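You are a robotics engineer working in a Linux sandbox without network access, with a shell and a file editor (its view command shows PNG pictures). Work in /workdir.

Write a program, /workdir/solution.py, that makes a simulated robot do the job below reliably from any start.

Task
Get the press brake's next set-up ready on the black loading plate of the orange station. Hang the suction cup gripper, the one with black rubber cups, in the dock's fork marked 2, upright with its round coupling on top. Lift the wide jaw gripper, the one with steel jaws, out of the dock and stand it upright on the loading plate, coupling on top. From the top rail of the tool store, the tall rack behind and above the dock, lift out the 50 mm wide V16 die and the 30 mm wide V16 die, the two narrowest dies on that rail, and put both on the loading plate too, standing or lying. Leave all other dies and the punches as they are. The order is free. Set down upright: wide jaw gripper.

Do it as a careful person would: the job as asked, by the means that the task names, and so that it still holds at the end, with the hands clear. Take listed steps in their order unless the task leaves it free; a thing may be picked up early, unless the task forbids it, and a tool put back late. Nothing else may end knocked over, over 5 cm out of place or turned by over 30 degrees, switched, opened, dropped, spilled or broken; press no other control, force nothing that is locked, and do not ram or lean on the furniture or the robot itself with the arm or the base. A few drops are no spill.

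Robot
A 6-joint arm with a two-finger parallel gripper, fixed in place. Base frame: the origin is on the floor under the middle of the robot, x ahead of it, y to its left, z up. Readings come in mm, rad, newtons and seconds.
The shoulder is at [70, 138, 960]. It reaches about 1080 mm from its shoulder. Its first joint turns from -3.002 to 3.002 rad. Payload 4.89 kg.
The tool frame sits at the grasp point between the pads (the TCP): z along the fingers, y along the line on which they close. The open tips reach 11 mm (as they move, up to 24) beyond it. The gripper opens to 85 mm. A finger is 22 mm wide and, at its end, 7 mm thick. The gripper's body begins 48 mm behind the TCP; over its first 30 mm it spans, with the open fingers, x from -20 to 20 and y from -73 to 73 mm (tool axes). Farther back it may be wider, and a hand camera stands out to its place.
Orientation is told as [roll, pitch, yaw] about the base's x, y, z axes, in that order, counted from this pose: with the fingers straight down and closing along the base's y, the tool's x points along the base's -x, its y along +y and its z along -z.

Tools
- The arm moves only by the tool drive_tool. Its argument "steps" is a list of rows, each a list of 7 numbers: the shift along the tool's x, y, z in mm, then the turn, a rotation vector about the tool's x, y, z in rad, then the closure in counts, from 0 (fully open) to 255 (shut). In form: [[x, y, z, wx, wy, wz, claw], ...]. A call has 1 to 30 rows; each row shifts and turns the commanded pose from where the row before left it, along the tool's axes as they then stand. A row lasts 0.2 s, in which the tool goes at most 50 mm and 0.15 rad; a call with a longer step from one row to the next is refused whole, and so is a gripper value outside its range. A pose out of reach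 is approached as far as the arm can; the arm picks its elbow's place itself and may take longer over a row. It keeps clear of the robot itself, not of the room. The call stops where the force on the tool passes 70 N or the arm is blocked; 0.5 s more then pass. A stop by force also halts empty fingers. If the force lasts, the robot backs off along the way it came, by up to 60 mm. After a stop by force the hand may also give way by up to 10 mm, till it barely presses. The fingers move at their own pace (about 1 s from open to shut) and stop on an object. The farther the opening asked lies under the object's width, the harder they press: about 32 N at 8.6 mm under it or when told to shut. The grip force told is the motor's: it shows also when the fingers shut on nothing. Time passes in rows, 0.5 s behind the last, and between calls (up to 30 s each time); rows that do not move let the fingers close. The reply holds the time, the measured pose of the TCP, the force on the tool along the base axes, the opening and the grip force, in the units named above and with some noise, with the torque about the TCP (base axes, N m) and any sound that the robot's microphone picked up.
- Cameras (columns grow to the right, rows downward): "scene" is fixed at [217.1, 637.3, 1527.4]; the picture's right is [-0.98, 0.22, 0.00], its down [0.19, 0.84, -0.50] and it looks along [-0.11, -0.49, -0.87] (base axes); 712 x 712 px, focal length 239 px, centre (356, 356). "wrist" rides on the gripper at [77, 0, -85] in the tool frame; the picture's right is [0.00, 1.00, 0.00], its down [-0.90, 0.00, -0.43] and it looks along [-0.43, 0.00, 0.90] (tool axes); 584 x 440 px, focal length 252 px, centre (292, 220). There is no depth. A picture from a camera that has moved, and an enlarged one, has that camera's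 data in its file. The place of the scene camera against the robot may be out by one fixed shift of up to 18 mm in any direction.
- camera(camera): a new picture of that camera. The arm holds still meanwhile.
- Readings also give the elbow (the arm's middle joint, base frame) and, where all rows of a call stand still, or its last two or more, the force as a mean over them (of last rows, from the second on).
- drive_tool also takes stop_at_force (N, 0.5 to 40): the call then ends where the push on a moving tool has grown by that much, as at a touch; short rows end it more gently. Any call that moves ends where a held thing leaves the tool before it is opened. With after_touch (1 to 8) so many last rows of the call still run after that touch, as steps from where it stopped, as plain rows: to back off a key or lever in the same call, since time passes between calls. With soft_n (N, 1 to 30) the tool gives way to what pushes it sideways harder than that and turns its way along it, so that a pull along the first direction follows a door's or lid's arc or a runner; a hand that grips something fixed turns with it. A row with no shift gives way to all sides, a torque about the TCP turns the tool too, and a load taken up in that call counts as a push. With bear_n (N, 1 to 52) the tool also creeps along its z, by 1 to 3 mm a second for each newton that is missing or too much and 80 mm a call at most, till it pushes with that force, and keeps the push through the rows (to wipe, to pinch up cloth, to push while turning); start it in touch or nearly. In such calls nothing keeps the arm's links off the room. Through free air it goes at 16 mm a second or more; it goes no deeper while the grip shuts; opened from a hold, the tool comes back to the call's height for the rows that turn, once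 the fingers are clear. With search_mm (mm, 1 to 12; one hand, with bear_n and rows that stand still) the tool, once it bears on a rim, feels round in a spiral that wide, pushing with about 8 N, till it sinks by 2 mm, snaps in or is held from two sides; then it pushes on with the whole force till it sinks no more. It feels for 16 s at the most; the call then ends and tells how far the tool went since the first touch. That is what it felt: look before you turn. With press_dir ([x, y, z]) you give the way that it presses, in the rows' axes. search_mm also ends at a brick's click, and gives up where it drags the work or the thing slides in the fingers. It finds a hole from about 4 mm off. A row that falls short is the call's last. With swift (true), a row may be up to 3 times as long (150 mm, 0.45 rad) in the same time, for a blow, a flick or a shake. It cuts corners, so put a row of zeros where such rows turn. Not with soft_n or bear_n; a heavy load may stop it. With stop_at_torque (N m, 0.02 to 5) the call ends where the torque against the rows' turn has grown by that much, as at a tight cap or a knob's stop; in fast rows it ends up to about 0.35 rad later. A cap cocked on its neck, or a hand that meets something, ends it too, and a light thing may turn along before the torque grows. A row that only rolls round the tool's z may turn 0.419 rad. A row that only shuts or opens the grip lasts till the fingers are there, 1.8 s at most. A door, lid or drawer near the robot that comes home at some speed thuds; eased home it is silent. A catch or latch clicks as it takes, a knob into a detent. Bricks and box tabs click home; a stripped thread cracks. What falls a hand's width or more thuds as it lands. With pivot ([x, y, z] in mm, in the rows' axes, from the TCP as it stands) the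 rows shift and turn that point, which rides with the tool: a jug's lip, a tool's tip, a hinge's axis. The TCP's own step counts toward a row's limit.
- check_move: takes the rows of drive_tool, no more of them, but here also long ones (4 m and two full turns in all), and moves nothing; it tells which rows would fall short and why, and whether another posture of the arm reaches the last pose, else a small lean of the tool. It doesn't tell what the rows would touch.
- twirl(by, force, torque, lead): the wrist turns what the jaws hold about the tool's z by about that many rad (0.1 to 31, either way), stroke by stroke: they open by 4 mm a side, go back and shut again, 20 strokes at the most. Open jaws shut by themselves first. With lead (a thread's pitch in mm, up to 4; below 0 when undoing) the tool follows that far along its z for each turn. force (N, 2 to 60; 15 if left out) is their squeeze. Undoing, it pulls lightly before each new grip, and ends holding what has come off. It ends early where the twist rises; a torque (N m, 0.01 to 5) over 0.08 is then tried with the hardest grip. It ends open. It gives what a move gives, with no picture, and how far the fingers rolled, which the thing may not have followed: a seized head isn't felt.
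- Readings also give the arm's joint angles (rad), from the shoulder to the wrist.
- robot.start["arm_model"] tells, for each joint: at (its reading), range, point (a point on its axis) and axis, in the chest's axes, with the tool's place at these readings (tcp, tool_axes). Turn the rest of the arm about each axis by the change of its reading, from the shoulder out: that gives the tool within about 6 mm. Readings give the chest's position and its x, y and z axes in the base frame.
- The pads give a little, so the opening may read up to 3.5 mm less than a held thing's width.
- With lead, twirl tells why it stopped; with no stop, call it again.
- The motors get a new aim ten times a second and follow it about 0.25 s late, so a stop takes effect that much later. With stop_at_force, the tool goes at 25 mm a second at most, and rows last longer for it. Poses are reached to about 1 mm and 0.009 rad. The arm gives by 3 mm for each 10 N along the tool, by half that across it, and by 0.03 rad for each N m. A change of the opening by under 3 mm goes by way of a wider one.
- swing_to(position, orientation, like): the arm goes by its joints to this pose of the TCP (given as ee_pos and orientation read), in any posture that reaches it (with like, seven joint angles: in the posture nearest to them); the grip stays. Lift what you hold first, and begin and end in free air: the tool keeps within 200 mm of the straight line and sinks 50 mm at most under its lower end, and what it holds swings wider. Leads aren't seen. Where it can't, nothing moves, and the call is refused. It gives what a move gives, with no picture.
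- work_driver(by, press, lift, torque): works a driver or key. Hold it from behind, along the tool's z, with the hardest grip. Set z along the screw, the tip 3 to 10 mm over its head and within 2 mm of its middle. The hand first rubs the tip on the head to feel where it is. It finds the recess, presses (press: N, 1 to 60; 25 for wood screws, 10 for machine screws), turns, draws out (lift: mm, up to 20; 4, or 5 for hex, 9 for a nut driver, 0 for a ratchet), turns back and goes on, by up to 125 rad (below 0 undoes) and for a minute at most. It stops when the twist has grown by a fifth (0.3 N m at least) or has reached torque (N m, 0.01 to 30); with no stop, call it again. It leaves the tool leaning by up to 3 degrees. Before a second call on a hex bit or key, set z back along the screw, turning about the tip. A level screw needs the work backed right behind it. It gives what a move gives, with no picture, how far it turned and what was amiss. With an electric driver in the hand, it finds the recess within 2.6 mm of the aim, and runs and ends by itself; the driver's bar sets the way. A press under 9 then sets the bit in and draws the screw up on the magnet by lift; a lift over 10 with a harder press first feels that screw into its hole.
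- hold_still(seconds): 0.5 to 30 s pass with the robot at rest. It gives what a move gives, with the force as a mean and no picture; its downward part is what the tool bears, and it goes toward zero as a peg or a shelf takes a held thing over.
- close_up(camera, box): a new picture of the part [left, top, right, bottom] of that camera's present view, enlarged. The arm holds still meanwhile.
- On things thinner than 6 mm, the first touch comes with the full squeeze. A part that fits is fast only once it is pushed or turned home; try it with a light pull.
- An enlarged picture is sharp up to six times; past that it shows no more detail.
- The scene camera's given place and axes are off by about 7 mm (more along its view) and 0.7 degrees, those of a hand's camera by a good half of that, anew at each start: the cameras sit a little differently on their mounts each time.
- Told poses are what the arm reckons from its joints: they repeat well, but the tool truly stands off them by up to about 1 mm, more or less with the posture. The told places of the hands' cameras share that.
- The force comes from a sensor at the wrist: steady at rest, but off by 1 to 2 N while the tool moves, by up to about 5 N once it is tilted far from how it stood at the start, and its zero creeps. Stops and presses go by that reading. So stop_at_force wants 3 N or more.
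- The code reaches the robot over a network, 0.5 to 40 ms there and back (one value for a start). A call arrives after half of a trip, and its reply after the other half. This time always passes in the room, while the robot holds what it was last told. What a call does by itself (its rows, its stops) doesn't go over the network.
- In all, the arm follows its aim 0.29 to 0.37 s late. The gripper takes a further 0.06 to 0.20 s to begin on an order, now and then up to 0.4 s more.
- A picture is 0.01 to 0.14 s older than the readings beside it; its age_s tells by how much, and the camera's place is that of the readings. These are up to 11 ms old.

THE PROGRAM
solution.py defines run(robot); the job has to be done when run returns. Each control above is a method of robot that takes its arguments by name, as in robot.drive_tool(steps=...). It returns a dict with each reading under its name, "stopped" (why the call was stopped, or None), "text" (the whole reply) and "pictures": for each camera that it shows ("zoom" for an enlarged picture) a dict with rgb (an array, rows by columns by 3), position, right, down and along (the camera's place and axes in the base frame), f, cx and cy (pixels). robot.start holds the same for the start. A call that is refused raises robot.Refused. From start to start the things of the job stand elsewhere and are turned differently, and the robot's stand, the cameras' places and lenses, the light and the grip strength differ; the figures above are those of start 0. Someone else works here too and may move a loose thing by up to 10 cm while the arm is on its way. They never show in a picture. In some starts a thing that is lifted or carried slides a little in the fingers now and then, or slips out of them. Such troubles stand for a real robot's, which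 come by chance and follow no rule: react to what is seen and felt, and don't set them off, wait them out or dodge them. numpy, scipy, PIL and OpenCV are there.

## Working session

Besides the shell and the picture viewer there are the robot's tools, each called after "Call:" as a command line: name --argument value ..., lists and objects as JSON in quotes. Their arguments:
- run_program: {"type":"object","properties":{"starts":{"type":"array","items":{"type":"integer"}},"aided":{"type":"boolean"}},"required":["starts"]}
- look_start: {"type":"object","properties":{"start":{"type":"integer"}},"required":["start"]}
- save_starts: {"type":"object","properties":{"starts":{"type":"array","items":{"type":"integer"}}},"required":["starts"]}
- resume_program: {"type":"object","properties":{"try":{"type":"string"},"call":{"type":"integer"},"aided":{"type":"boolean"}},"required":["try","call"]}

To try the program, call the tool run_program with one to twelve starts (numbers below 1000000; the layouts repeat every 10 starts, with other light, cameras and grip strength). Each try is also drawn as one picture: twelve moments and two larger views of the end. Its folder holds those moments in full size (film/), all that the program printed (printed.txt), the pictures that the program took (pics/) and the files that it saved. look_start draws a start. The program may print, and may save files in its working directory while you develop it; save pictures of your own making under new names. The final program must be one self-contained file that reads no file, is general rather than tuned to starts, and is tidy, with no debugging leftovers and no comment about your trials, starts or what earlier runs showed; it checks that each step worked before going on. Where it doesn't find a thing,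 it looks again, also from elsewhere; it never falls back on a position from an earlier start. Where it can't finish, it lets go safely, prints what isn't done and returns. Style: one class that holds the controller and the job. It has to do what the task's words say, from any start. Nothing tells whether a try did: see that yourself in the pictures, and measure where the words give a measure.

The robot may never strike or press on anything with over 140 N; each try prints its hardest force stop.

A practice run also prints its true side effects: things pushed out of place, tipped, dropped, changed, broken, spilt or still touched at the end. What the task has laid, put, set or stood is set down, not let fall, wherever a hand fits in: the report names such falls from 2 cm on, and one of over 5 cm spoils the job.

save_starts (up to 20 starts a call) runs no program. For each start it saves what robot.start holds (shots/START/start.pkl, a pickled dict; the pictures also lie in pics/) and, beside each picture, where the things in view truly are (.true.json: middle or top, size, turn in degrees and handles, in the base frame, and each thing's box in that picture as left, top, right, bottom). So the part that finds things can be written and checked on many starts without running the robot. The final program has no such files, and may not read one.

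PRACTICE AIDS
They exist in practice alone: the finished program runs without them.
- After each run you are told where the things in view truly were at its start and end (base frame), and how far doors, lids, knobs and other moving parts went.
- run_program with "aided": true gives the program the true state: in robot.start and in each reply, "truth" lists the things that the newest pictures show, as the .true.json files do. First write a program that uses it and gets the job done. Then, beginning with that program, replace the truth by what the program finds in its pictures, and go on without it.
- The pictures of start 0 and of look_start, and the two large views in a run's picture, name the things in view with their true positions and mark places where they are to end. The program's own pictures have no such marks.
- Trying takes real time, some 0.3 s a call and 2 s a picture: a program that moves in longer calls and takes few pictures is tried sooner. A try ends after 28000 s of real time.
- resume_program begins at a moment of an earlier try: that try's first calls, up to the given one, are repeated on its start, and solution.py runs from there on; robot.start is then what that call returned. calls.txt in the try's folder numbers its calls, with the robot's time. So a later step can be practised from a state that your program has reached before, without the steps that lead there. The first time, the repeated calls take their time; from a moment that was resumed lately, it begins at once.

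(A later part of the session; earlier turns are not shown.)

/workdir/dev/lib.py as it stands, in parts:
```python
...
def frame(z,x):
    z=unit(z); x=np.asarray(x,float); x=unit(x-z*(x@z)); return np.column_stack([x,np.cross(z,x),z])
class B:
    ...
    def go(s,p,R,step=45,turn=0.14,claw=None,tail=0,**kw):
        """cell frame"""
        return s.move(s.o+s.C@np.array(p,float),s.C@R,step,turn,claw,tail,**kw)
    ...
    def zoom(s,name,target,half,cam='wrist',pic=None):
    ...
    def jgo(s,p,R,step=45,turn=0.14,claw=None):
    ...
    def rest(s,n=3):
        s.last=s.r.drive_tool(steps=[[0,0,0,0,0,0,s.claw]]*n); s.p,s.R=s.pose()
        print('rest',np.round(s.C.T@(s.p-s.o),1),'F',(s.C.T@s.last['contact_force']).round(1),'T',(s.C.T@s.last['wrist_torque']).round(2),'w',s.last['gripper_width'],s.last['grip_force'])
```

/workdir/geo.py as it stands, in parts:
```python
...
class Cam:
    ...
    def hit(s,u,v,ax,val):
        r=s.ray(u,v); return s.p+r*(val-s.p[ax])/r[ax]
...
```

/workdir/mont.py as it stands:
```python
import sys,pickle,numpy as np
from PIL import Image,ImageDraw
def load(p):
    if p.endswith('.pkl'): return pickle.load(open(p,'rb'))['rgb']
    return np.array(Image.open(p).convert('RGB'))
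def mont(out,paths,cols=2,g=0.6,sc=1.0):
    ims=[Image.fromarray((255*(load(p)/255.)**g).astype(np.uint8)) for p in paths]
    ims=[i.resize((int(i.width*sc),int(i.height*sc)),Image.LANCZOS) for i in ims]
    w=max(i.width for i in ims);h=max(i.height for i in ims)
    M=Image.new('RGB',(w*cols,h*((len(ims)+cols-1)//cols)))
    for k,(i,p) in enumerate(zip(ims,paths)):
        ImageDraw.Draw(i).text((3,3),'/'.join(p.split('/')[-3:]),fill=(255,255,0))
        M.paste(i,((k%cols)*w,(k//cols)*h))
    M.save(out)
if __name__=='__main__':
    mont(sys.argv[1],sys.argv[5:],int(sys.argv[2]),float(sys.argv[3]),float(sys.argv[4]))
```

```bash
cd /workdir; cut -c1-190 runs/015_start2/printed.txt | head -230; python3 mont.py v/a.png 4 0.6 0.8 runs/015_start2/v0{10,11,12,13,14,15,16,17,18,19,20,21,22,23,24,25}.pkl
```

```text
   2.7 move/rise                                  [-407.6 -673.3 1149.5] e [-0.1  0.6 -0.5] F [-0.2 -0.3 -0.4] w 85.1  
   8.0 move/view_from                             [ -96.7  -45.  1149.3] e [ 0.  -0.4 -0.2] F [ 0.1 -0.5  0.2] w 85.1  
  pic 1 wrist 369
  12.1 move/view_from                             [  11.1   24.6 1061.6] e [ 0.7 -0.  -0.2] F [-0.5  0.1  0.4] w 85.1  
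  pic 2 wrist 448
  15.9 move/view_from                             [ -56.9   -0.8 1049.7] e [ 0.5 -0.4 -0.4] F [ 0.1 -0.2  0.4] w 85.1  
  pic 3 wrist 651
  20.5 move/view_from                             [  54.  -161.2 1006.5] e [ 0.3 -0.7 -0.4] F [-1.   0.9  0.4] w 85.1  
  pic 4 wrist 610
  24.3 move/view_from                             [  41.6   25.8 1061.5] e [ 0.7 -0.9 -0. ] F [ 0.8 -0.   0.2] w 85.1  
  pic 5 wrist 441
    calibrated 0.2 [ 6.92 -9.99 -2.18 -4.48 -1.77  3.53] [699.09 262.03   0.61] 0.1
  30.9 move/view_from                             [-306.9 -690.7  977.8] e [-0.4 -0.2 -0.1] F [ 0.2 -0.1  0.4] w 85.1  
  pic 6 wrist 692
  35.0 move/view_from                             [-284.2 -739.2  982.8] e [-0.3 -0.3 -0.2] F [-0.1  1.   0. ] w 85.1  
  pic 7 wrist 840
    calibrated 0.2 [  6.78 -10.34  -2.27  -4.35  -1.83   3.55] [699.08 262.03   0.61] 0.11
    seat [-306.04 -692.95  790.  ] [array([-306.25, -784.2 ,  800.  ]), array([-306.04, -784.45,  800.  ])]
    coupling 0.17 [-316.54 -701.95  790.  ]
  37.0 move/rise                                  [-284.9 -739.4 1050.4] e [-0.6 -0.2  0.4] F [ 0.1  0.7 -0.2] w 85.1  
  42.7 move/view_from                             [  18.8  -12.5 1095.8] e [ 0.3 -0.3 -0.1] F [ 0.5 -0.8  0.2] w 85.1  
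  pic 8 wrist 290
    coupling 0.92 [ 25.8  52.  922. ]
  44.9 move/hang_suction_gripper                  [  25.9   51.2 1021.9] e [ 0.1 -0.8 -0.1] F [-0.5 -0.7  0.5] w 85.1  
  46.2 rest/set_opening/grip_coupling             [  25.9   51.1 1022. ] e [ 0.1 -0.9 -0. ] F [-0.3 -0.6  0.3] w 85.1  
  47.9 move/grip_coupling                         [ 26.   51.1 981. ] e [ 0.2 -0.9 -1. ] F [-0.6 -0.4  0.6] w 85.1  
  pic 9 wrist 562
    coupling 0.82 [ 25.8  52.  922. ]
  49.7 move/grip_coupling                         [ 25.9  51.2 956.9] e [ 0.1 -0.8 -0.1] F [-0.1 -0.4  0.5] w 85.1  
  52.2 feel/grip_coupling/hang_suction_gripper    [ 25.8  51.3 915.5] e [ 0.  -0.7 -0.8] F [-0.1 -0.1  0.3] w 85.1  
  53.8 rest/set_opening/grip_coupling             [ 25.3  51.6 915.9] e [-0.5 -0.4 -0.4] F [-2.3  1.2  0.4] w 66.1  
  56.1 move/hang_suction_gripper                  [ 25.9  51.  939.9] e [ 0.6 -0.6 -1. ] F [-0.2 -0.1 -8.6] w 66.1  
  58.0 move/rise                                  [  26.6   50.4 1019.5] e [ 0.7 -0.6 -0.5] F [-0.5 -0.1 -8.7] w 66.1  
  63.9 move/hang_suction_gripper                  [-306.3 -598.   920.2] e [-0.3 -0.   0.2] F [-0.  -0.1 -8. ] w 66.1  
  66.0 move/hang_suction_gripper                  [-305.8 -598.4  810.5] e [ 0.2 -0.4  0.5] F [-0.4 -0.1 -7.9] w 66.1  
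  pic 10 wrist 508
    coupling 0.67 [-303.8  -597.86  815.49]
    held offset [2.  0.5 5. ]
  68.1 move/hang_suction_gripper                  [-308.3 -614.1  791.1] e [-0.3 -0.6  0.1] F [-0.1  0.  -7.9] w 66.1  
  71.6 feel/hang_suction_gripper/run              [-308.8 -682.5  791.1] e [-0.7 -0.1  0.1] F [-0.5  0.3 -8.3] w 66.1  
  72.5 feel/set_down/hang_suction_gripper         [-308.5 -682.7  789.2] e [-0.4 -0.2  0.2] F [-0.5 -0.2 -8. ] w 66.1  
  75.1 feel/set_down/hang_suction_gripper         [-308.3 -682.6  784.1] e [0. 0. 0.] F [-0.4 -0.4 -8.2] w 66.1 stopped in row 10: the force on the tool changed by as much as was asked; the 
    set down [-0.22 -0.1  -0.91]
  76.8 rest/set_opening/hang_suction_gripper      [-308.3 -682.4  784.6] e [0.  0.2 0.5] F [-0.2  1.   1.5] w 76.4  
  78.7 move/rise                                  [-308.4 -682.4  849.6] e [-0.1  0.  -0.4] F [-0.2 -0.3 -0.1] w 76.4  
  79.9 rest/set_opening/grip_coupling             [-308.4 -682.4  849.5] e [-0.1  0.  -0.5] F [ 0.1 -0.5 -0.1] w 76.4  
  81.6 move/grip_coupling                         [-306.1 -682.2  849.5] e [-0.  -0.2 -0.5] F [-0.2 -0.4 -0.1] w 76.4  
  pic 11 wrist 780
    coupling 0.85 [-308.04 -681.95  790.  ]
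  83.4 move/grip_coupling                         [-307.9 -682.3  825.1] e [ 0.2 -0.3  0.1] F [-0.4 -0.2  0.3] w 76.4  
  85.3 feel/grip_coupling/shift_in_fork           [-307.7 -682.3  795.7] e [ 0.4 -0.3 -0.6] F [-0.4 -0.4  0.5] w 76.4  
  87.0 rest/set_opening/grip_coupling             [-308.  -681.8  795.9] e [ 0.1  0.2 -0.4] F [-0.6 -1.7  0.1] w 66.1  
  88.8 move/shift_in_fork                         [-308.1 -681.9  797.4] e [-0.   0.1 -2.9] F [-0.4 -0.6 -6.9] w 66.1  
  90.5 move/shift_in_fork                         [-307.8 -682.   800.2] e [ 0.3 -0.  -0.1] F [-0.3 -0.6 -8.6] w 66.1  
  92.4 feel/shift_in_fork/hang_suction_gripper    [-306.3 -693.   803. ] e [-0.2 -0.   2.7] F [-0.3 -0.1 -8.4] w 66.1  
  93.3 feel/set_down/shift_in_fork                [-306.3 -692.9  803. ] e [-0.2  0.1  2.7] F [-0.4  0.2 -8.2] w 66.1  
  96.2 feel/set_down/shift_in_fork                [-305.9 -693.2  796.3] e [0. 0. 0.] F [-0.6 -0.4 -7.8] w 66.1 stopped in row 12: the force on the tool changed by as much as was asked; the 
    set down [ 0.16 -0.21 -0.  ]
  97.9 rest/set_opening/shift_in_fork             [-306.1 -693.   796.1] e [-0.2  0.2 -0.2] F [-0.  -0.4  0.6] w 76.8  
  99.8 move/rise                                  [-306.2 -692.4  870.1] e [-0.1  0.6  0.1] F [-0.3 -0.1 -0.4] w 76.8  
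  pic 12 wrist 851
    coupling 0.86 [-306.04 -692.95  790.  ]
 101.3 rest/set_opening/hang_suction_gripper      [-306.2 -692.4  870. ] e [-0.1  0.6 -0. ] F [-0.1 -0.3 -0.2] w 85.1  
 103.8 move/rise                                  [-306.4 -691.7 1050.4] e [-0.2  0.7  0.4] F [-0.1 -0.6  0.1] w 85.1  
 107.5 move/go_to_rack_hub                        [-329.7 -699.4 1250. ] e [ 0.3  0.6 -0. ] F [-0.2 -0.1 -0.4] w 85.1  
 108.8 rest/set_opening/fetch_die                 [-329.7 -699.5 1250. ] e [ 0.3  0.5 -0. ] F [-0.1 -0.3 -0.4] w 85.1  
 112.7 move/measure_die                           [-389.4 -899.2 1460. ] e [ 0.6  0.8 -0. ] F [ 0.5 -2.5  1.6] w 85.1  
  pic 13 wrist 317
    dies [[-430.2, -402.1], [-379.8, -331.6], [-327.0, -229.0], [-224.4, -200.0]]
 114.7 rest/set_opening/fetch_die                 [-389.4 -899.2 1459.9] e [ 0.6  0.8 -0.1] F [ 0.4 -2.5  1.6] w 39.9  
 116.8 move/fetch_die                             [-416.2 -987.  1420.1] e [-0.   0.6  0.1] F [ 0.2 -2.4  1.6] w 39.9  
 119.1 feel/fetch_die/run                         [ -416.  -1027.   1419.8] e [ 0.2  0.7 -0.2] F [ 0.5 -2.2  1.4] w 39.9  
 120.8 rest/set_opening/fetch_die                 [ -416.1 -1026.6  1420.1] e [0.1 1.  0.1] F [-0.1 -1.9  2.6] w 30.0  
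 123.2 feel/fetch_die/run                         [ -415.6 -1027.6  1459.6] e [ 0.6  0.1 -0.4] F [-0.  -2.6 -7.8] w 30.0  
 125.7 move/fetch_die                             [-415.3 -899.6 1458.9] e [ 0.9  0.4 -1.1] F [ 0.1 -2.5 -7.9] w 30.0  
 127.4 move/fetch_die                             [-416.7 -899.6 1460.3] e [-0.5  0.4  0.3] F [ 0.5 -2.6 -8.1] w 30.0  
  pic 14 wrist 252
 131.6 move/go_to_rack_hub                        [-330.8 -699.7 1250.9] e [-0.8  0.3  0.9] F [-0.4 -0.7 -8.9] w 30.0  
 137.7 move/fetch_die                             [  45.   -22.1 1049.8] e [-0.  -0.1 -0.2] F [-0.1 -0.9 -8.8] w 30.0  
 139.9 move/fetch_die                             [ 44.9 -22.1 874.2] e [-0.1 -0.1 -0.8] F [-0.5 -0.5 -8.9] w 30.0  
  pic 15 wrist 252
 142.5 feel/set_down/fetch_die                    [ 45.3 -22.3 829.8] e [ 0.3 -0.3 -0.5] F [-0.3 -0.5 -8.5] w 30.0  
 143.9 feel/set_down/fetch_die                    [ 44.8 -22.6 827.8] e [0. 0. 0.] F [-0.8 -0.5 -8.2] w 30.0 stopped in row 5: the force on the tool changed by as much as was asked; the comm
    set down [-0.23 -0.61  1.47]
 145.4 rest/set_opening/fetch_die                 [ 44.8 -22.6 827.8] e [0. 0. 0.] F [-0.4 -0.6  0.4] w 39.5  
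 147.7 move/fetch_die                             [ 44.6 -22.7 878.2] e [-0.2 -0.1  0.4] F [-0.1 -0.7 -0.1] w 39.5  
 150.0 move/rise                                  [  44.5  -22.6 1050.3] e [-0.1  0.1  0.3] F [-0.2 -0.5  0. ] w 39.5  
 151.9 rest/set_opening/fetch_die                 [  44.5  -22.6 1050.2] e [-0.1  0.1  0.2] F [-0.4 -0.4 -0.2] w 85.1  
  pic 16 wrist 553
 158.1 move/go_to_rack_hub                        [-330.3 -699.3 1250.8] e [-0.3  0.7  0.8] F [-0.1 -0.5  0.1] w 85.1  
 159.3 rest/set_opening/fetch_die                 [-330.1 -699.3 1250.8] e [-0.1  0.7  0.8] F [ 0.1 -0.3  0.4] w 85.1  
 163.2 move/measure_die                           [-390.2 -898.8 1460.7] e [-0.2  1.2  0.7] F [ 0.6 -2.7  1.3] w 85.1  
  pic 17 wrist 317
    dies [[-379.6, -331.5], [-326.9, -228.8], [-224.1, -200.0]]
 165.0 rest/set_opening/slide_die                 [-390.2 -898.8 1460.6] e [-0.2  1.2  0.6] F [ 0.6 -2.6  1.5] w 75.2  
 167.5 move/slide_die                             [-365.6 -965.6 1383.7] e [-0.8  1.4  0.7] F [-1.1 -4.   2.5] w 75.2  
 169.2 move/slide_die                             [-364.4 -966.9 1382.9] e [ 0.4  0.1 -0.1] F [-1.3 -3.9  2.4] w 75.2  
 171.4 move/slide_die                             [ -364.5 -1027.4  1383.1] e [ 0.3 -0.4  0.1] F [-1.1 -3.6  2.1] w 75.2  
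 175.4 feel/slide_die/fetch_die                   [ -364.8 -1039.4  1383.8] e [0. 0. 0.] F [-1.2 -3.3  2.4] w 75.2 stopped in row 17: the force on the tool changed by as much as was asked; t
    touch [ -326.1  -1028.43  1383.79]
    slide [ -326.11 -1030.13  1383.59] [-2.68  8.71 -1.8 ] None
    slide [ -327.41 -1030.13  1383.89] [3.91 6.69 1.  ] None
    slide [ -331.21 -1031.02  1383.99] [5.61 5.69 1.7 ] None
    slide [ -334.81 -1032.42  1384.89] [8.01 6.29 3.4 ] None
    slide [ -345.52 -1033.9   1384.99] [7.71 6.19 3.8 ] None
    slide [ -354.32 -1035.98  1385.39] [8.11 6.18 3.5 ] None
 202.6 move/slide_die                             [ -394.5 -1039.9  1383.3] e [-4.5 -4.9 -2.1] F [-1.  -4.1  1.9] w 75.2  
 204.5 move/slide_die                             [ -390.4 -1035.5  1385.7] e [-0.4 -0.5  0.3] F [-1.3 -4.1  2.3] w 75.2  
 206.3 move/slide_die                             [-390.8 -975.9 1385.3] e [-0.4 -0.4 -0.4] F [-1.4 -4.2  2. ] w 75.2  
 207.8 rest/set_opening/fetch_die                 [-390.8 -975.9 1385.3] e [-0.4 -0.4 -0.4] F [-1.4 -4.   2. ] w 85.1  
 210.3 move/measure_die                           [-356.3 -899.7 1459.9] e [-0.7  0.3 -0.1] F [-0.1 -3.3  1.3] w 85.1  
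  pic 18 wrist 317
    dies [[-409.5, -361.4], [-327.2, -229.1], [-224.2, -200.0]]
 212.1 rest/set_opening/fetch_die                 [-356.4 -899.6 1459.9] e [-0.8  0.4 -0.1] F [-0.  -3.3  1.3] w 59.3  
 214.2 move/fetch_die                             [-385.5 -990.2 1419.6] e [-0.1  0.2 -0.4] F [ 0.2 -2.6  1.8] w 59.3  
 216.5 feel/fetch_die/run                         [ -385.5 -1030.6  1420.2] e [-0.1 -0.2  0.2] F [ 0.1 -2.1  1.3] w 59.3  
 218.2 rest/set_opening/fetch_die                 [ -385.5 -1030.5  1420.2] e [-0.1 -0.1  0.2] F [-0.1 -2.4  1.5] w 50.2  
 221.5 feel/fetch_die/run                         [ -386.1 -1029.9  1459.6] e [-0.7  0.5 -0.4] F [  0.1  -2.6 -14. ] w 50.2  
 224.0 move/fetch_die                             [-385.8 -900.  1460. ] e [-0.3 -0.  -0. ] F [  0.2  -2.7 -13.7] w 50.2  
  pic 19 wrist 252
 228.0 move/go_to_rack_hub                        [-330.5 -699.4 1250.3] e [-0.5  0.6  0.3] F [  0.1  -0.5 -15.1] w 50.2  
 235.0 move/fetch_die                             [ -42.7  -22.7 1049.2] e [ 0.3 -0.7 -0.8] F [ -0.6  -0.4 -15.3] w 50.2  
 237.3 move/fetch_die                             [-42.8 -23.  874.1] e [ 0.2 -1.  -0.9] F [ -0.7  -0.3 -15. ] w 50.2  
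  pic 20 wrist 252
 240.0 feel/set_down/fetch_die                    [-42.4 -22.7 827.2] e [ 0.6 -0.7 -0.4] F [ -0.1  -0.3 -14.8] w 50.2  
 241.8 feel/set_down/fetch_die                    [-42.3 -22.7 824.9] e [0. 0. 0.] F [ -0.6  -0.6 -14.6] w 50.2 stopped in row 6: the force on the tool changed by as much as was asked; the c
    set down [ 0.67 -0.75  1.31]
 243.5 rest/set_opening/fetch_die                 [-43.1 -23.4 824.5] e [-0.8 -0.7 -0.4] F [-0.2 -0.4  0.1] w 59.7  
 245.8 move/fetch_die                             [-43.6 -23.4 874.4] e [-0.5  0.  -0.1] F [-0.2 -0.5 -0.1] w 59.7  
 248.1 move/rise                                  [ -44.   -23.3 1049.8] e [-0.4  0.1 -0.2] F [-0.  -0.4  0. ] w 59.7  
 249.7 rest/set_opening/fetch_die                 [ -44.   -23.3 1049.8] e [-0.4  0.1 -0.2] F [-0.2 -0.4  0.1] w 85.1  
  pic 21 wrist 556
 254.8 move/view_from                             [-196.  -686.8  983.2] e [-1.8  0.   0. ] F [-0.1  0.2 -0.1] w 85.1  
 256.5 move/view_from                             [-194.  -686.5  983.2] e [0.2 0.3 0. ] F [-0.1  0.   0.3] w 85.1  
  pic 22 wrist 527
    coupling 0.86 [-155.24 -692.15  790.  ]
 258.7 move/fetch_wide_jaw_gripper                [-154.6 -691.5  890.5] e [0.7 0.6 0.5] F [-0.5 -0.1  0.7] w 85.1  
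 260.6 rest/set_opening/grip_coupling             [-154.7 -691.5  890.5] e [0.6 0.6 0.5] F [-0.4 -0.2  0.6] w 77.1  
 262.2 move/grip_coupling                         [-154.4 -691.7  850.1] e [0.9 0.4 0.1] F [-0.4 -0.3  0.6] w 77.1  
  pic 23 wrist 774
    coupling 0.85 [-155.74 -692.65  790.  ]
 264.0 move/grip_coupling                         [-155.1 -692.3  824.8] e [ 0.7  0.3 -0.2] F [-0.6 -0.4  0.7] w 77.1  
 265.9 feel/grip_coupling/shift_in_fork           [-155.1 -692.2  796.3] e [ 0.7  0.4 -0. ] F [-0.3 -0.3  0.8] w 77.1  
 267.6 rest/set_opening/grip_coupling             [-155.5 -692.5  796.8] e [0.3 0.1 0.5] F [ 0.8 -2.7  1.8] w 68.0  
 269.5 move/shift_in_fork                         [-155.6 -692.2  796.9] e [ 0.2  0.4 -3.4] F [-0.6 -0.1 -8.6] w 68.0  
 271.4 move/shift_in_fork                         [-155.7 -692.8  800.4] e [ 0.1 -0.2  0.1] F [ -0.2  -0.3 -10.4] w 68.0  
 273.2 feel/shift_in_fork/fetch_wide_jaw_gripper  [-154.8 -681.9  803.8] e [0.5 0.  3.5] F [ -0.1  -0.6 -10.5] w 68.0  
 274.1 feel/set_down/shift_in_fork                [-154.8 -682.2  803.3] e [ 0.5 -0.3  3. ] F [ -0.2  -0.4 -10.3] w 68.0  
 276.9 feel/set_down/shift_in_fork                [-154.6 -682.   796.9] e [0. 0. 0.] F [-0.7  0.2 -8. ] w 68.0 stopped in row 11: the force on the tool changed by as much as was asked; the 
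    set down [ 0.68 -0.09  0.6 ]
 278.6 rest/set_opening/shift_in_fork             [-154.6 -682.   796.9] e [0. 0. 0.] F [-0.3 -0.3  0.7] w 76.4  
 280.5 move/rise                                  [-154.8 -681.9  850.6] e [-0.2  0.1  0.6] F [-0.2 -0.5  0.1] w 76.4  
 281.8 rest/set_opening/grip_coupling             [-154.8 -681.9  850.4] e [-0.2  0.1  0.4] F [-0.2 -0.5 -0.1] w 76.4  
 283.4 move/grip_coupling                         [-155.7 -682.6  850.5] e [-0.4 -0.7  0.5] F [ 0.3 -0.3 -0.1] w 76.4  
  pic 24 wrist 785
    coupling 0.84 [-155.24 -681.45  790.  ]
 285.2 move/grip_coupling                         [-155.8 -681.6  825.1] e [-0.5 -0.2  0.1] F [-0.1 -0.3  0.6] w 76.4  
 287.7 feel/grip_coupling/fetch_wide_jaw_gripper  [-155.7 -681.7  784.8] e [-0.4 -0.3  0.5] F [-0.2 -0.1  0.5] w 76.4  
 289.6 rest/set_opening/grip_coupling             [-155.7 -682.   785. ] e [-0.4 -0.6  0.7] F [0.4 1.9 1. ] w 67.6  
 291.5 move/fetch_wide_jaw_gripper                [-155.8 -681.7  786.3] e [-0.1  0.3 -3.7] F [ -0.3  -0.1 -10.6] w 67.6  
 293.4 move/fetch_wide_jaw_gripper                [-156.5 -682.7  793.1] e [-0.8 -0.7  3.1] F [ -0.4  -0.3 -11.3] w 67.6  
 295.3 move/fetch_wide_jaw_gripper                [-155.3 -682.1  791.4] e [ 0.4 -0.1  1.4] F [ -0.3   0.  -10.2] w 67.6  
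 299.1 feel/fetch_wide_jaw_gripper/run            [-154.6 -601.5  792.6] e [0.7 0.6 1.2] F [ -0.4  -0.7 -10.3] w 67.6  
 301.0 move/fetch_wide_jaw_gripper                [-154.  -561.1  853.5] e [0.6 0.4 0.9] F [ -0.2  -0.4 -11. ] w 67.6  
 303.3 move/rise                                  [-153.5 -560.  1021.1] e [0.5 1.1 1.1] F [ -0.1  -0.7 -11.1] w 67.6  
 305.0 move/rise                                  [-153.4 -561.5 1020.6] e [ 0.6 -0.4  0.6] F [ -0.2  -0.3 -10.8] w 67.6  
 310.1 move/fetch_wide_jaw_gripper                [   5.8   71.6 1021.2] e [ 0.8 -0.4 -0.8] F [ -0.1  -0.4 -10.5] w 67.6  
 312.0 move/fetch_wide_jaw_gripper                [  5.5  71.1 971.2] e [ 0.5 -0.9 -0.8] F [ -0.2  -0.2 -10.2] w 67.6  
  pic 25 wrist 508
    coupling 0.73 [  6.05  73.06 975.19]
    held offset [0.5 2.  4. ]
 314.1 move/fetch_wide_jaw_gripper                [  4.5  69.  952.3] e [ 0.  -1.  -0.7] F [ -0.6  -0.2 -10.1] w 67.6  
 315.4 feel/set_down/fetch_wide_jaw_gripper       [  5.2  69.4 945.1] e [0. 0. 0.] F [-0.  -0.2 -7.7] w 67.6 stopped in row 4: the force on the tool changed by as much as was asked; the comm
    set down [ 0.74 -0.63 27.09]
Traceback (most recent call last):
  File "solution.py", line 687, in run
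    job.run()
    ~~~~~~~^^
  File "solution.py", line 655, in run
    self.fetch_wide_jaw_gripper()
    ~~~~~~~~~~~~~~~~~~~~~~~~~~~^^
  File "solution.py", line 567, in fetch_wide_jaw_gripper
    self.set_down(goal - offset)
    ~~~~~~~~~~~~~^^^^^^^^^^^^^^^
  File "solution.py", line 499, in set_down
    raise RuntimeError("the held thing met something on its way down")
RuntimeError: the held thing met something on its way down

clock: 315.4
ee_pos: [704.2, 331.4, 945.7]
orientation: [0.005, -0.002, 1.572]
contact_force: [0.0, -0.2, -7.7]
wrist_torque: [0.07, 0.01, -0.03]
gripper_width: 67.6
grip_force: 34.3
joint angles: [0.288, 0.6, 0.0, 1.288, 1.885, 1.569, -1.285]
elbow: [288.0, 74.9, 1311.0]
joints allow a turn about the tool's z of: [4.189, -1.745]
chest position: [0.1, -0.0, 960.0]
chest axes: [[1.0, 0.0, -0.0002], [0.0, 1.0, -0.0001], [0.0002, 0.0001, 1.0]]
stopped in row 4: the force on the tool changed by as much as was asked; the commanded pose now lies on the row's line, as far along as the tool got
```

View /workdir/v/a.png

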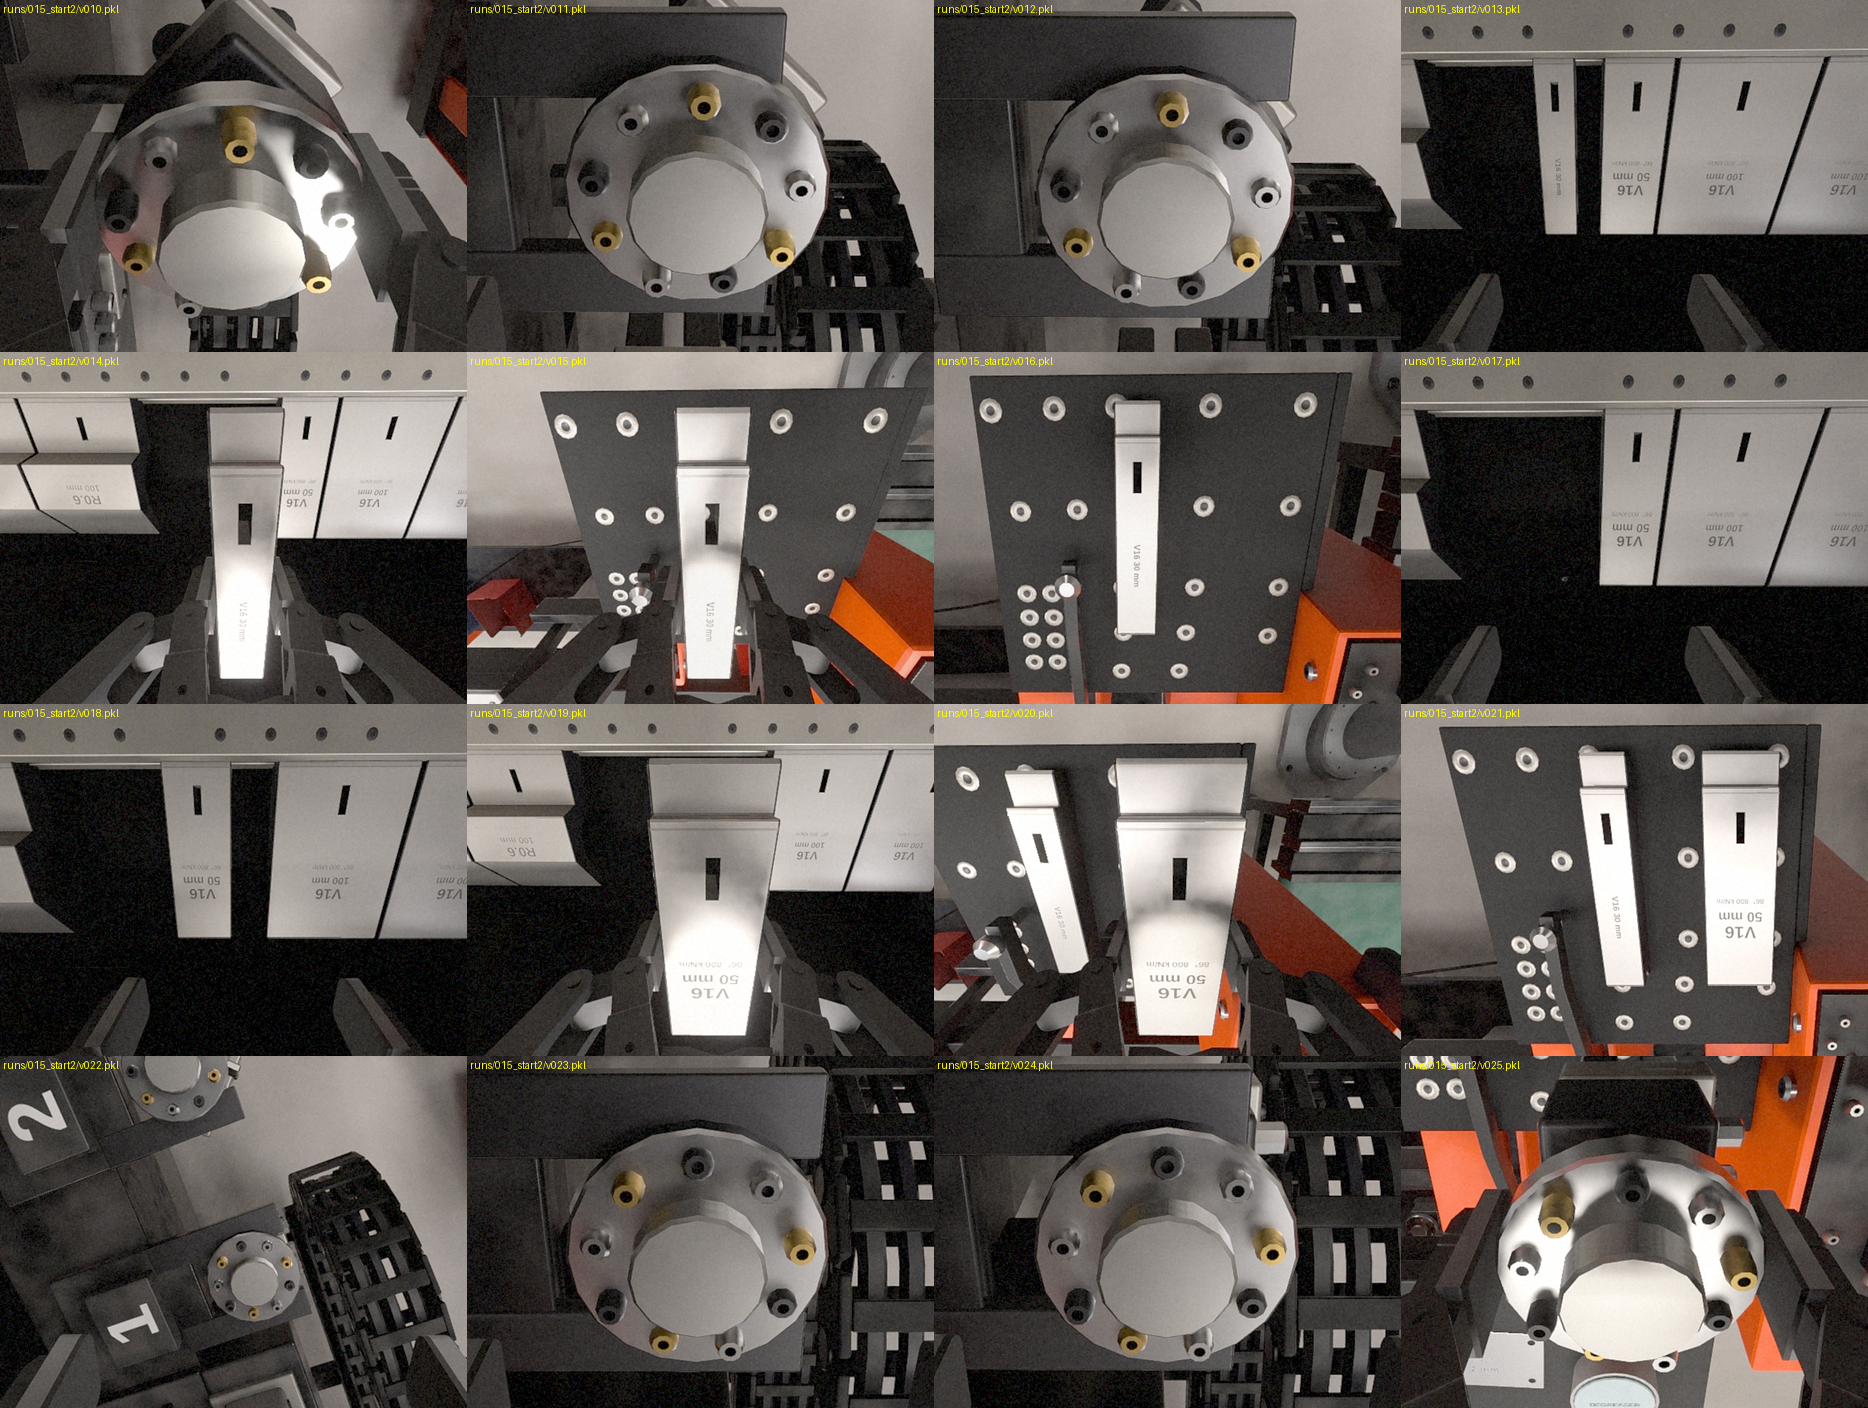

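View /workdir/runs/015_start2/film.png

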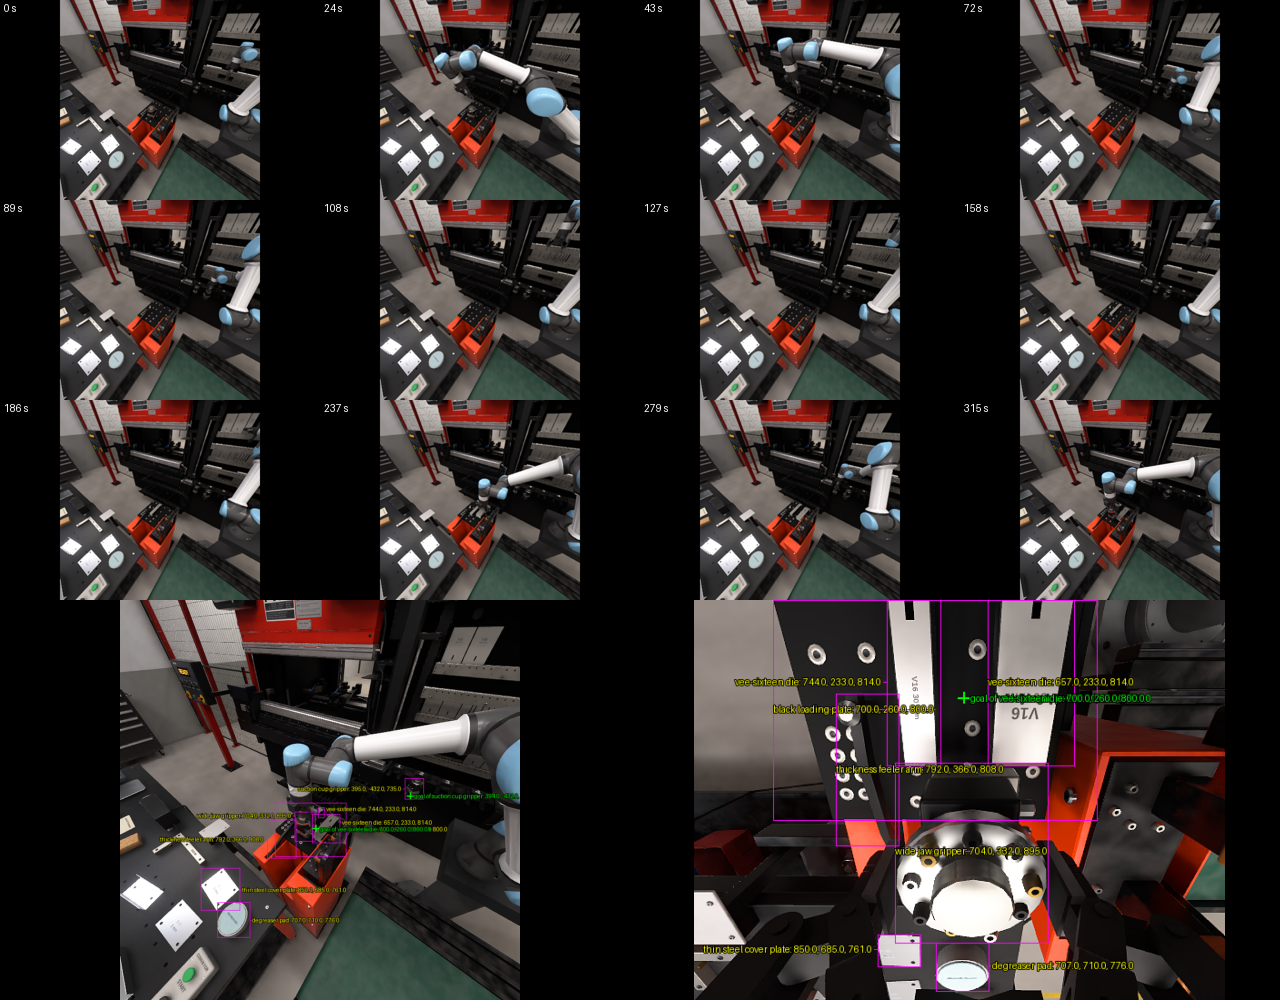

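```bash
cd /workdir; tail -4 runs/015_start2/calls.txt; cat > dev/e7.py <<'EOF'
def run(robot):
    b=B(robot); b.C=np.eye(3); b.o=np.array([700,260,0.]); b.claw=255
    def D(deg):
        a=np.radians(deg); return frame([0,0,-1],[np.cos(a),np.sin(a),0])
    b.go([5,70,1100],D(270))
    for k,deg in enumerate((270,225,180,135)):
        b.jgo([-120,110,1420],D(deg)); b.rest()
        b.zoom('w%d'%k,[-120,110,1350],60,cam='scene')
EOF
cat dev/lib.py dev/e7.py > solution.py
```

```text
146 312.0 s drive_tool
147 312.0 s close_up
148 314.1 s drive_tool
149 315.4 s drive_tool
```

Call:
resume_program --try "015_start2" --call 148

```text
start 2: the program crashed; ended at 316 s after 1 calls; force stops 0; side effects: gripper is still touched; picture: runs/016_start2/film.png
truly, at the start (base frame, mm): suction cup gripper middle [725.0, 314.0, 867.0], turned -163.0 degrees; second gripper fork top [394.0, -432.0, 668.0], turned 180.0 degrees; wide jaw gripper middle [545.0, -432.0, 735.0], turned -180.0 degrees; black loading plate top [700.0, 260.0, 800.0], turned 180.0 degrees; vee-sixteen die middle [345.0, -780.0, 1415.0], turned 180.0 degrees; vee-sixteen die middle [284.0, -780.0, 1415.0], turned 180.0 degrees; tool lift middle [57.0, -687.0, 1129.0], slid to -0.0 (shut 0.0, open 420.0); vee-twenty die middle [346.0, -780.0, 1151.0], turned 180.0 degrees; vee-twenty die middle [207.0, -780.0, 1151.0], turned 180.0 degrees; vee-twenty die middle [423.0, -780.0, 1151.0], turned 180.0 degrees; vee-twenty die middle [426.0, -780.0, 892.0], turned 180.0 degrees; vee-twenty die middle [147.0, -780.0, 892.0], turned 180.0 degrees; vee-sixteen die middle [139.0, -780.0, 1151.0], turned 180.0 degrees; vee-twenty die middle [526.0, -780.0, 1151.0], turned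 180.0 degrees
truly, at the end (base frame, mm): suction cup gripper middle [395.0, -432.0, 735.0], turned 137.0 degrees; second gripper fork top [394.0, -432.0, 668.0], turned 180.0 degrees; wide jaw gripper middle [705.0, 332.0, 1050.0], turned -90.0 degrees; black loading plate top [700.0, 260.0, 800.0], turned 180.0 degrees; vee-sixteen die middle [657.0, 233.0, 814.0], turned 0.0 degrees; vee-sixteen die middle [744.0, 233.0, 814.0], turned 0.0 degrees; thickness feeler arm middle [792.0, 366.0, 808.0], turned to -0.0 degrees (shut 0.0, open 40.0)
truly, parts that move: tool lift slides from 0 (shut) to 420 (open) mm: -0 at the start, -0 to -0 on the way, -0 at the end; thickness feeler arm turns from 0 (shut) to 40 (open) degrees: -0 at the start, -0 to -0 on the way, -0 at the end
move-> [   4.9   71.1 1100.1] err [-0.1  1.1  0.1] [0.004 0.002 0.001] q [0.288, 0.546, 0.0, 0.974, 1.518, 1.567, -1.285] F [-0.3, -0.5, -11.2] T [0.07, -0.04, -0.04] w 67.6 34.0 t 315.6 None []
Traceback (most recent call last):
  File "solution.py", line 116, in run
    b.jgo([-120,110,1420],D(deg)); b.rest()
    ~~~~~^^^^^^^^^^^^^^^^^^^^^^^^
  File "solution.py", line 90, in jgo
    assert q1 is not None and (q1>s.LIM[:,0]).all() and (q1<s.LIM[:,1]).all(), q1
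           ^^^^^^^^^^^^^^^^^^^^^^^^^^^^^^^^^^^^^^^^^^^^^^^^^^^^^^^^^^^^^^^^^^
AssertionError: None
```

```bash
cd /workdir; sed -i 's/\[-120,110,1420\]/[-200,30,1350]/; s/\[-120,110,1350\],60/[-200,30,1290],65/' dev/e7.py; cat dev/lib.py dev/e7.py > solution.py
```

```text
(no output)
```

Call:
resume_program --try "015_start2" --call 148

```text
start 2: the program ran to its end; ended at 329 s after 17 calls; force stops 0; side effects: gripper is still touched; picture: runs/017_start2/film.png
truly, at the start (base frame, mm): suction cup gripper middle [725.0, 314.0, 867.0], turned -163.0 degrees; second gripper fork top [394.0, -432.0, 668.0], turned 180.0 degrees; wide jaw gripper middle [545.0, -432.0, 735.0], turned -180.0 degrees; black loading plate top [700.0, 260.0, 800.0], turned 180.0 degrees; vee-sixteen die middle [345.0, -780.0, 1415.0], turned 180.0 degrees; vee-sixteen die middle [284.0, -780.0, 1415.0], turned 180.0 degrees; tool lift middle [57.0, -687.0, 1129.0], slid to -0.0 (shut 0.0, open 420.0); vee-twenty die middle [346.0, -780.0, 1151.0], turned 180.0 degrees; vee-twenty die middle [207.0, -780.0, 1151.0], turned 180.0 degrees; vee-twenty die middle [423.0, -780.0, 1151.0], turned 180.0 degrees; vee-twenty die middle [426.0, -780.0, 892.0], turned 180.0 degrees; vee-twenty die middle [147.0, -780.0, 892.0], turned 180.0 degrees; vee-sixteen die middle [139.0, -780.0, 1151.0], turned 180.0 degrees; vee-twenty die middle [526.0, -780.0, 1151.0], turned 180.0 degrees
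truly, at the end (base frame, mm): suction cup gripper middle [395.0, -432.0, 735.0], turned 137.0 degrees; second gripper fork top [394.0, -432.0, 668.0], turned 180.0 degrees; wide jaw gripper middle [501.0, 288.0, 1299.0], turned 135.0 degrees; black loading plate top [700.0, 260.0, 800.0], turned 180.0 degrees; vee-sixteen die middle [657.0, 233.0, 814.0], turned 0.0 degrees; vee-sixteen die middle [744.0, 233.0, 814.0], turned 0.0 degrees
truly, parts that move: tool lift slides from 0 (shut) to 420 (open) mm: -0 at the start, -0 to -0 on the way, -0 at the end; thickness feeler arm turns from 0 (shut) to 40 (open) degrees: -0 at the start, -0 to -0 on the way, -0 at the end
move-> [   4.9   71.1 1100.1] err [-0.1  1.1  0.1] [0.004 0.002 0.001] q [0.288, 0.546, 0.0, 0.974, 1.518, 1.567, -1.285] F [-0.3, -0.5, -11.2] T [0.07, -0.04, -0.04] w 67.6 34.0 t 315.6 None []
jgo [-201.    30.8 1349.5] err [-1.   0.8 -0.5] [-0.002 -0.005  0.001] q [ 0.33   0.192  0.799  0.993  1.578 -1.243] [ 0.004 -0.002  0.002  0.003  0.007  0.002] F [0.3, -0.4, -10.8] T [0.07, 0.03, -0.03] w 67.6 t 317.8 None
rest [-200.6   30.9 1349.3] F [  0.   -0.4 -10.5] T [ 0.04  0.   -0.05] w 67.6 34.3
zoom w0 [399, 203, 529, 333] (712, 712, 3) 1603.4 -235.5 838.0 [ 0.4224 -0.5725 -0.7027] [ 0.4224 -0.5725 -0.7027]
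jgo [-200.8   30.2 1349.9] err [-0.8  0.2 -0.1] [-0.002  0.     0.002] q [ 0.326  0.19   0.801  0.993  1.573 -0.461] [ 0.    -0.004  0.004  0.003  0.002 -0.001] F [-0.5, -0.3, -10.2] T [0.02, -0.02, 0.02] w 67.6 t 321.4 None
rest [-200.5   30.4 1350.1] F [ -0.4  -0.2 -10.5] T [ 0.04 -0.06 -0.01] w 67.6 33.9
zoom w1 [399, 203, 529, 333] (712, 712, 3) 1603.4 -235.5 838.0 [ 0.4224 -0.5725 -0.7027] [ 0.4224 -0.5725 -0.7027]
jgo [-200.    29.6 1350.1] err [ 0.  -0.4  0.1] [0. 0. 0.] q [0.325 0.194 0.798 0.991 1.571 0.325] [-0.001  0.     0.001  0.001  0.    -0.001] F [-0.2, -0.4, -10.5] T [0.03, -0.03, -0.04] w 67.6 t 324.6 None
rest [-199.9   29.6 1349.9] F [ -0.4  -0.2 -10.5] T [ 0.02 -0.04 -0.03] w 67.6 34.3
zoom w2 [399, 203, 529, 333] (712, 712, 3) 1603.4 -235.5 838.0 [ 0.4224 -0.5725 -0.7027] [ 0.4224 -0.5725 -0.7027]
jgo [-200.1   29.4 1349.7] err [-0.1 -0.6 -0.3] [-0.     0.002 -0.004] q [0.325 0.19  0.801 0.993 1.571 1.114] [-0.001 -0.004  0.004  0.003  0.     0.003] F [-0.1, -0.2, -10.7] T [0.03, 0.03, -0.04] w 67.6 t 327.9 None
rest [-200.1   29.4 1349.8] F [  0.   -0.3 -10.5] T [ 0.05  0.04 -0.04] w 67.6 34.1
zoom w3 [399, 203, 529, 333] (712, 712, 3) 1603.4 -235.5 838.0 [ 0.4224 -0.5725 -0.7027] [ 0.4224 -0.5725 -0.7027]
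```

```bash
cd /workdir; python3 mont.py v/a.png 4 0.5 0.68 runs/017_start2/w{0,1,2,3}.pkl
```

```text
(no output)
```

View /workdir/v/a.png

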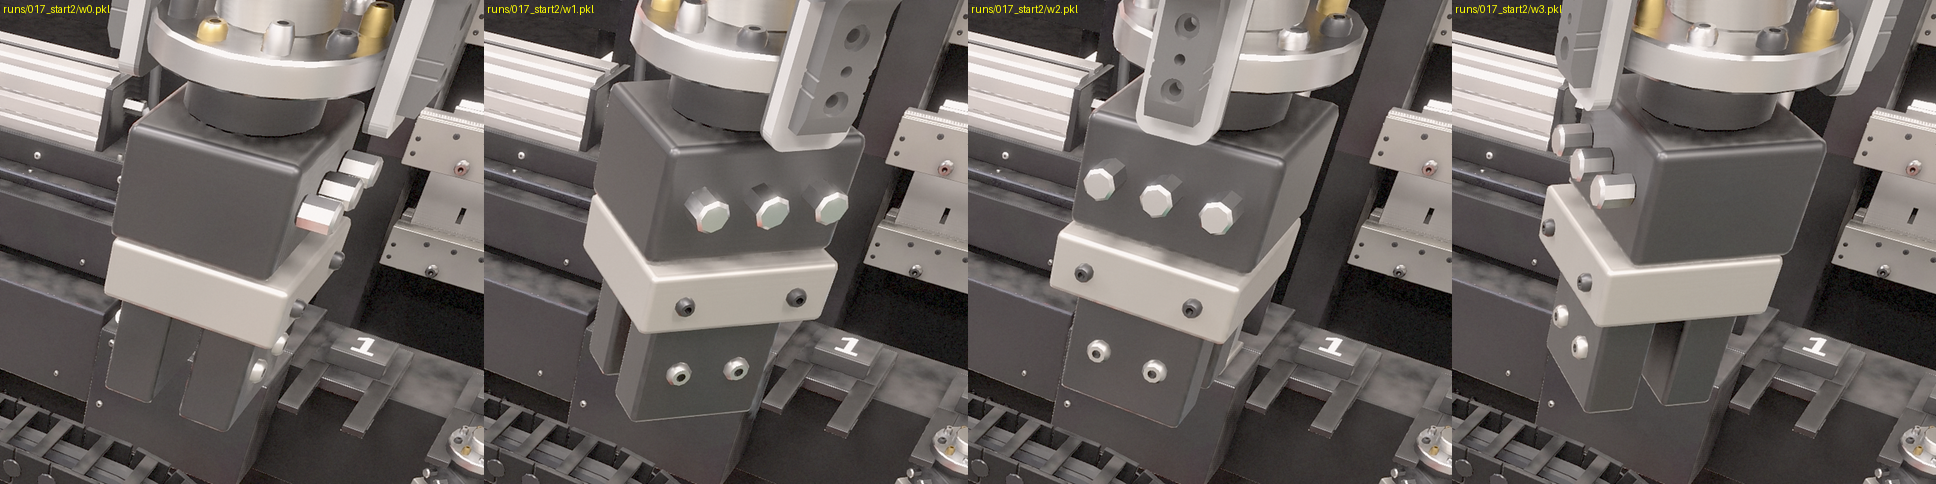

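```bash
cd /workdir; cat > t.py <<'EOF'
from geo import *
np.set_printoptions(suppress=True)
for k,pts in ((0,[(105,388),(152,401),(179,414),(228,431)]),(1,[(590,360),(605,374),(616,400),(631,421),(760,411)]),(2,[(1062,392),(1173,427),(1192,408)]),(3,[(1585,411),(1632,410),(1662,404),(1708,400),(1547,345)])):
    c=Cam(f'runs/017_start2/w{k}.pkl'); p,R=c.d['ee']; p=p-c.d['o']
    print(k,[(R.T@(c.hit((u-484*k)/.68,v/.68,2,p[2]-118)-p))[:2].round(0).tolist() for u,v in pts])
EOF
python3 t.py
```

```text
0 [[-19.0, -30.0], [-16.0, -13.0], [-18.0, -2.0], [-17.0, 16.0]]
1 [[-29.0, -24.0], [-27.0, -14.0], [-28.0, 2.0], [-27.0, 15.0], [20.0, 16.0]]
2 [[-32.0, 25.0], [9.0, 21.0], [10.0, 6.0]]
3 [[9.0, 30.0], [11.0, 13.0], [9.0, 1.0], [9.0, -16.0], [-34.0, 30.0]]
```

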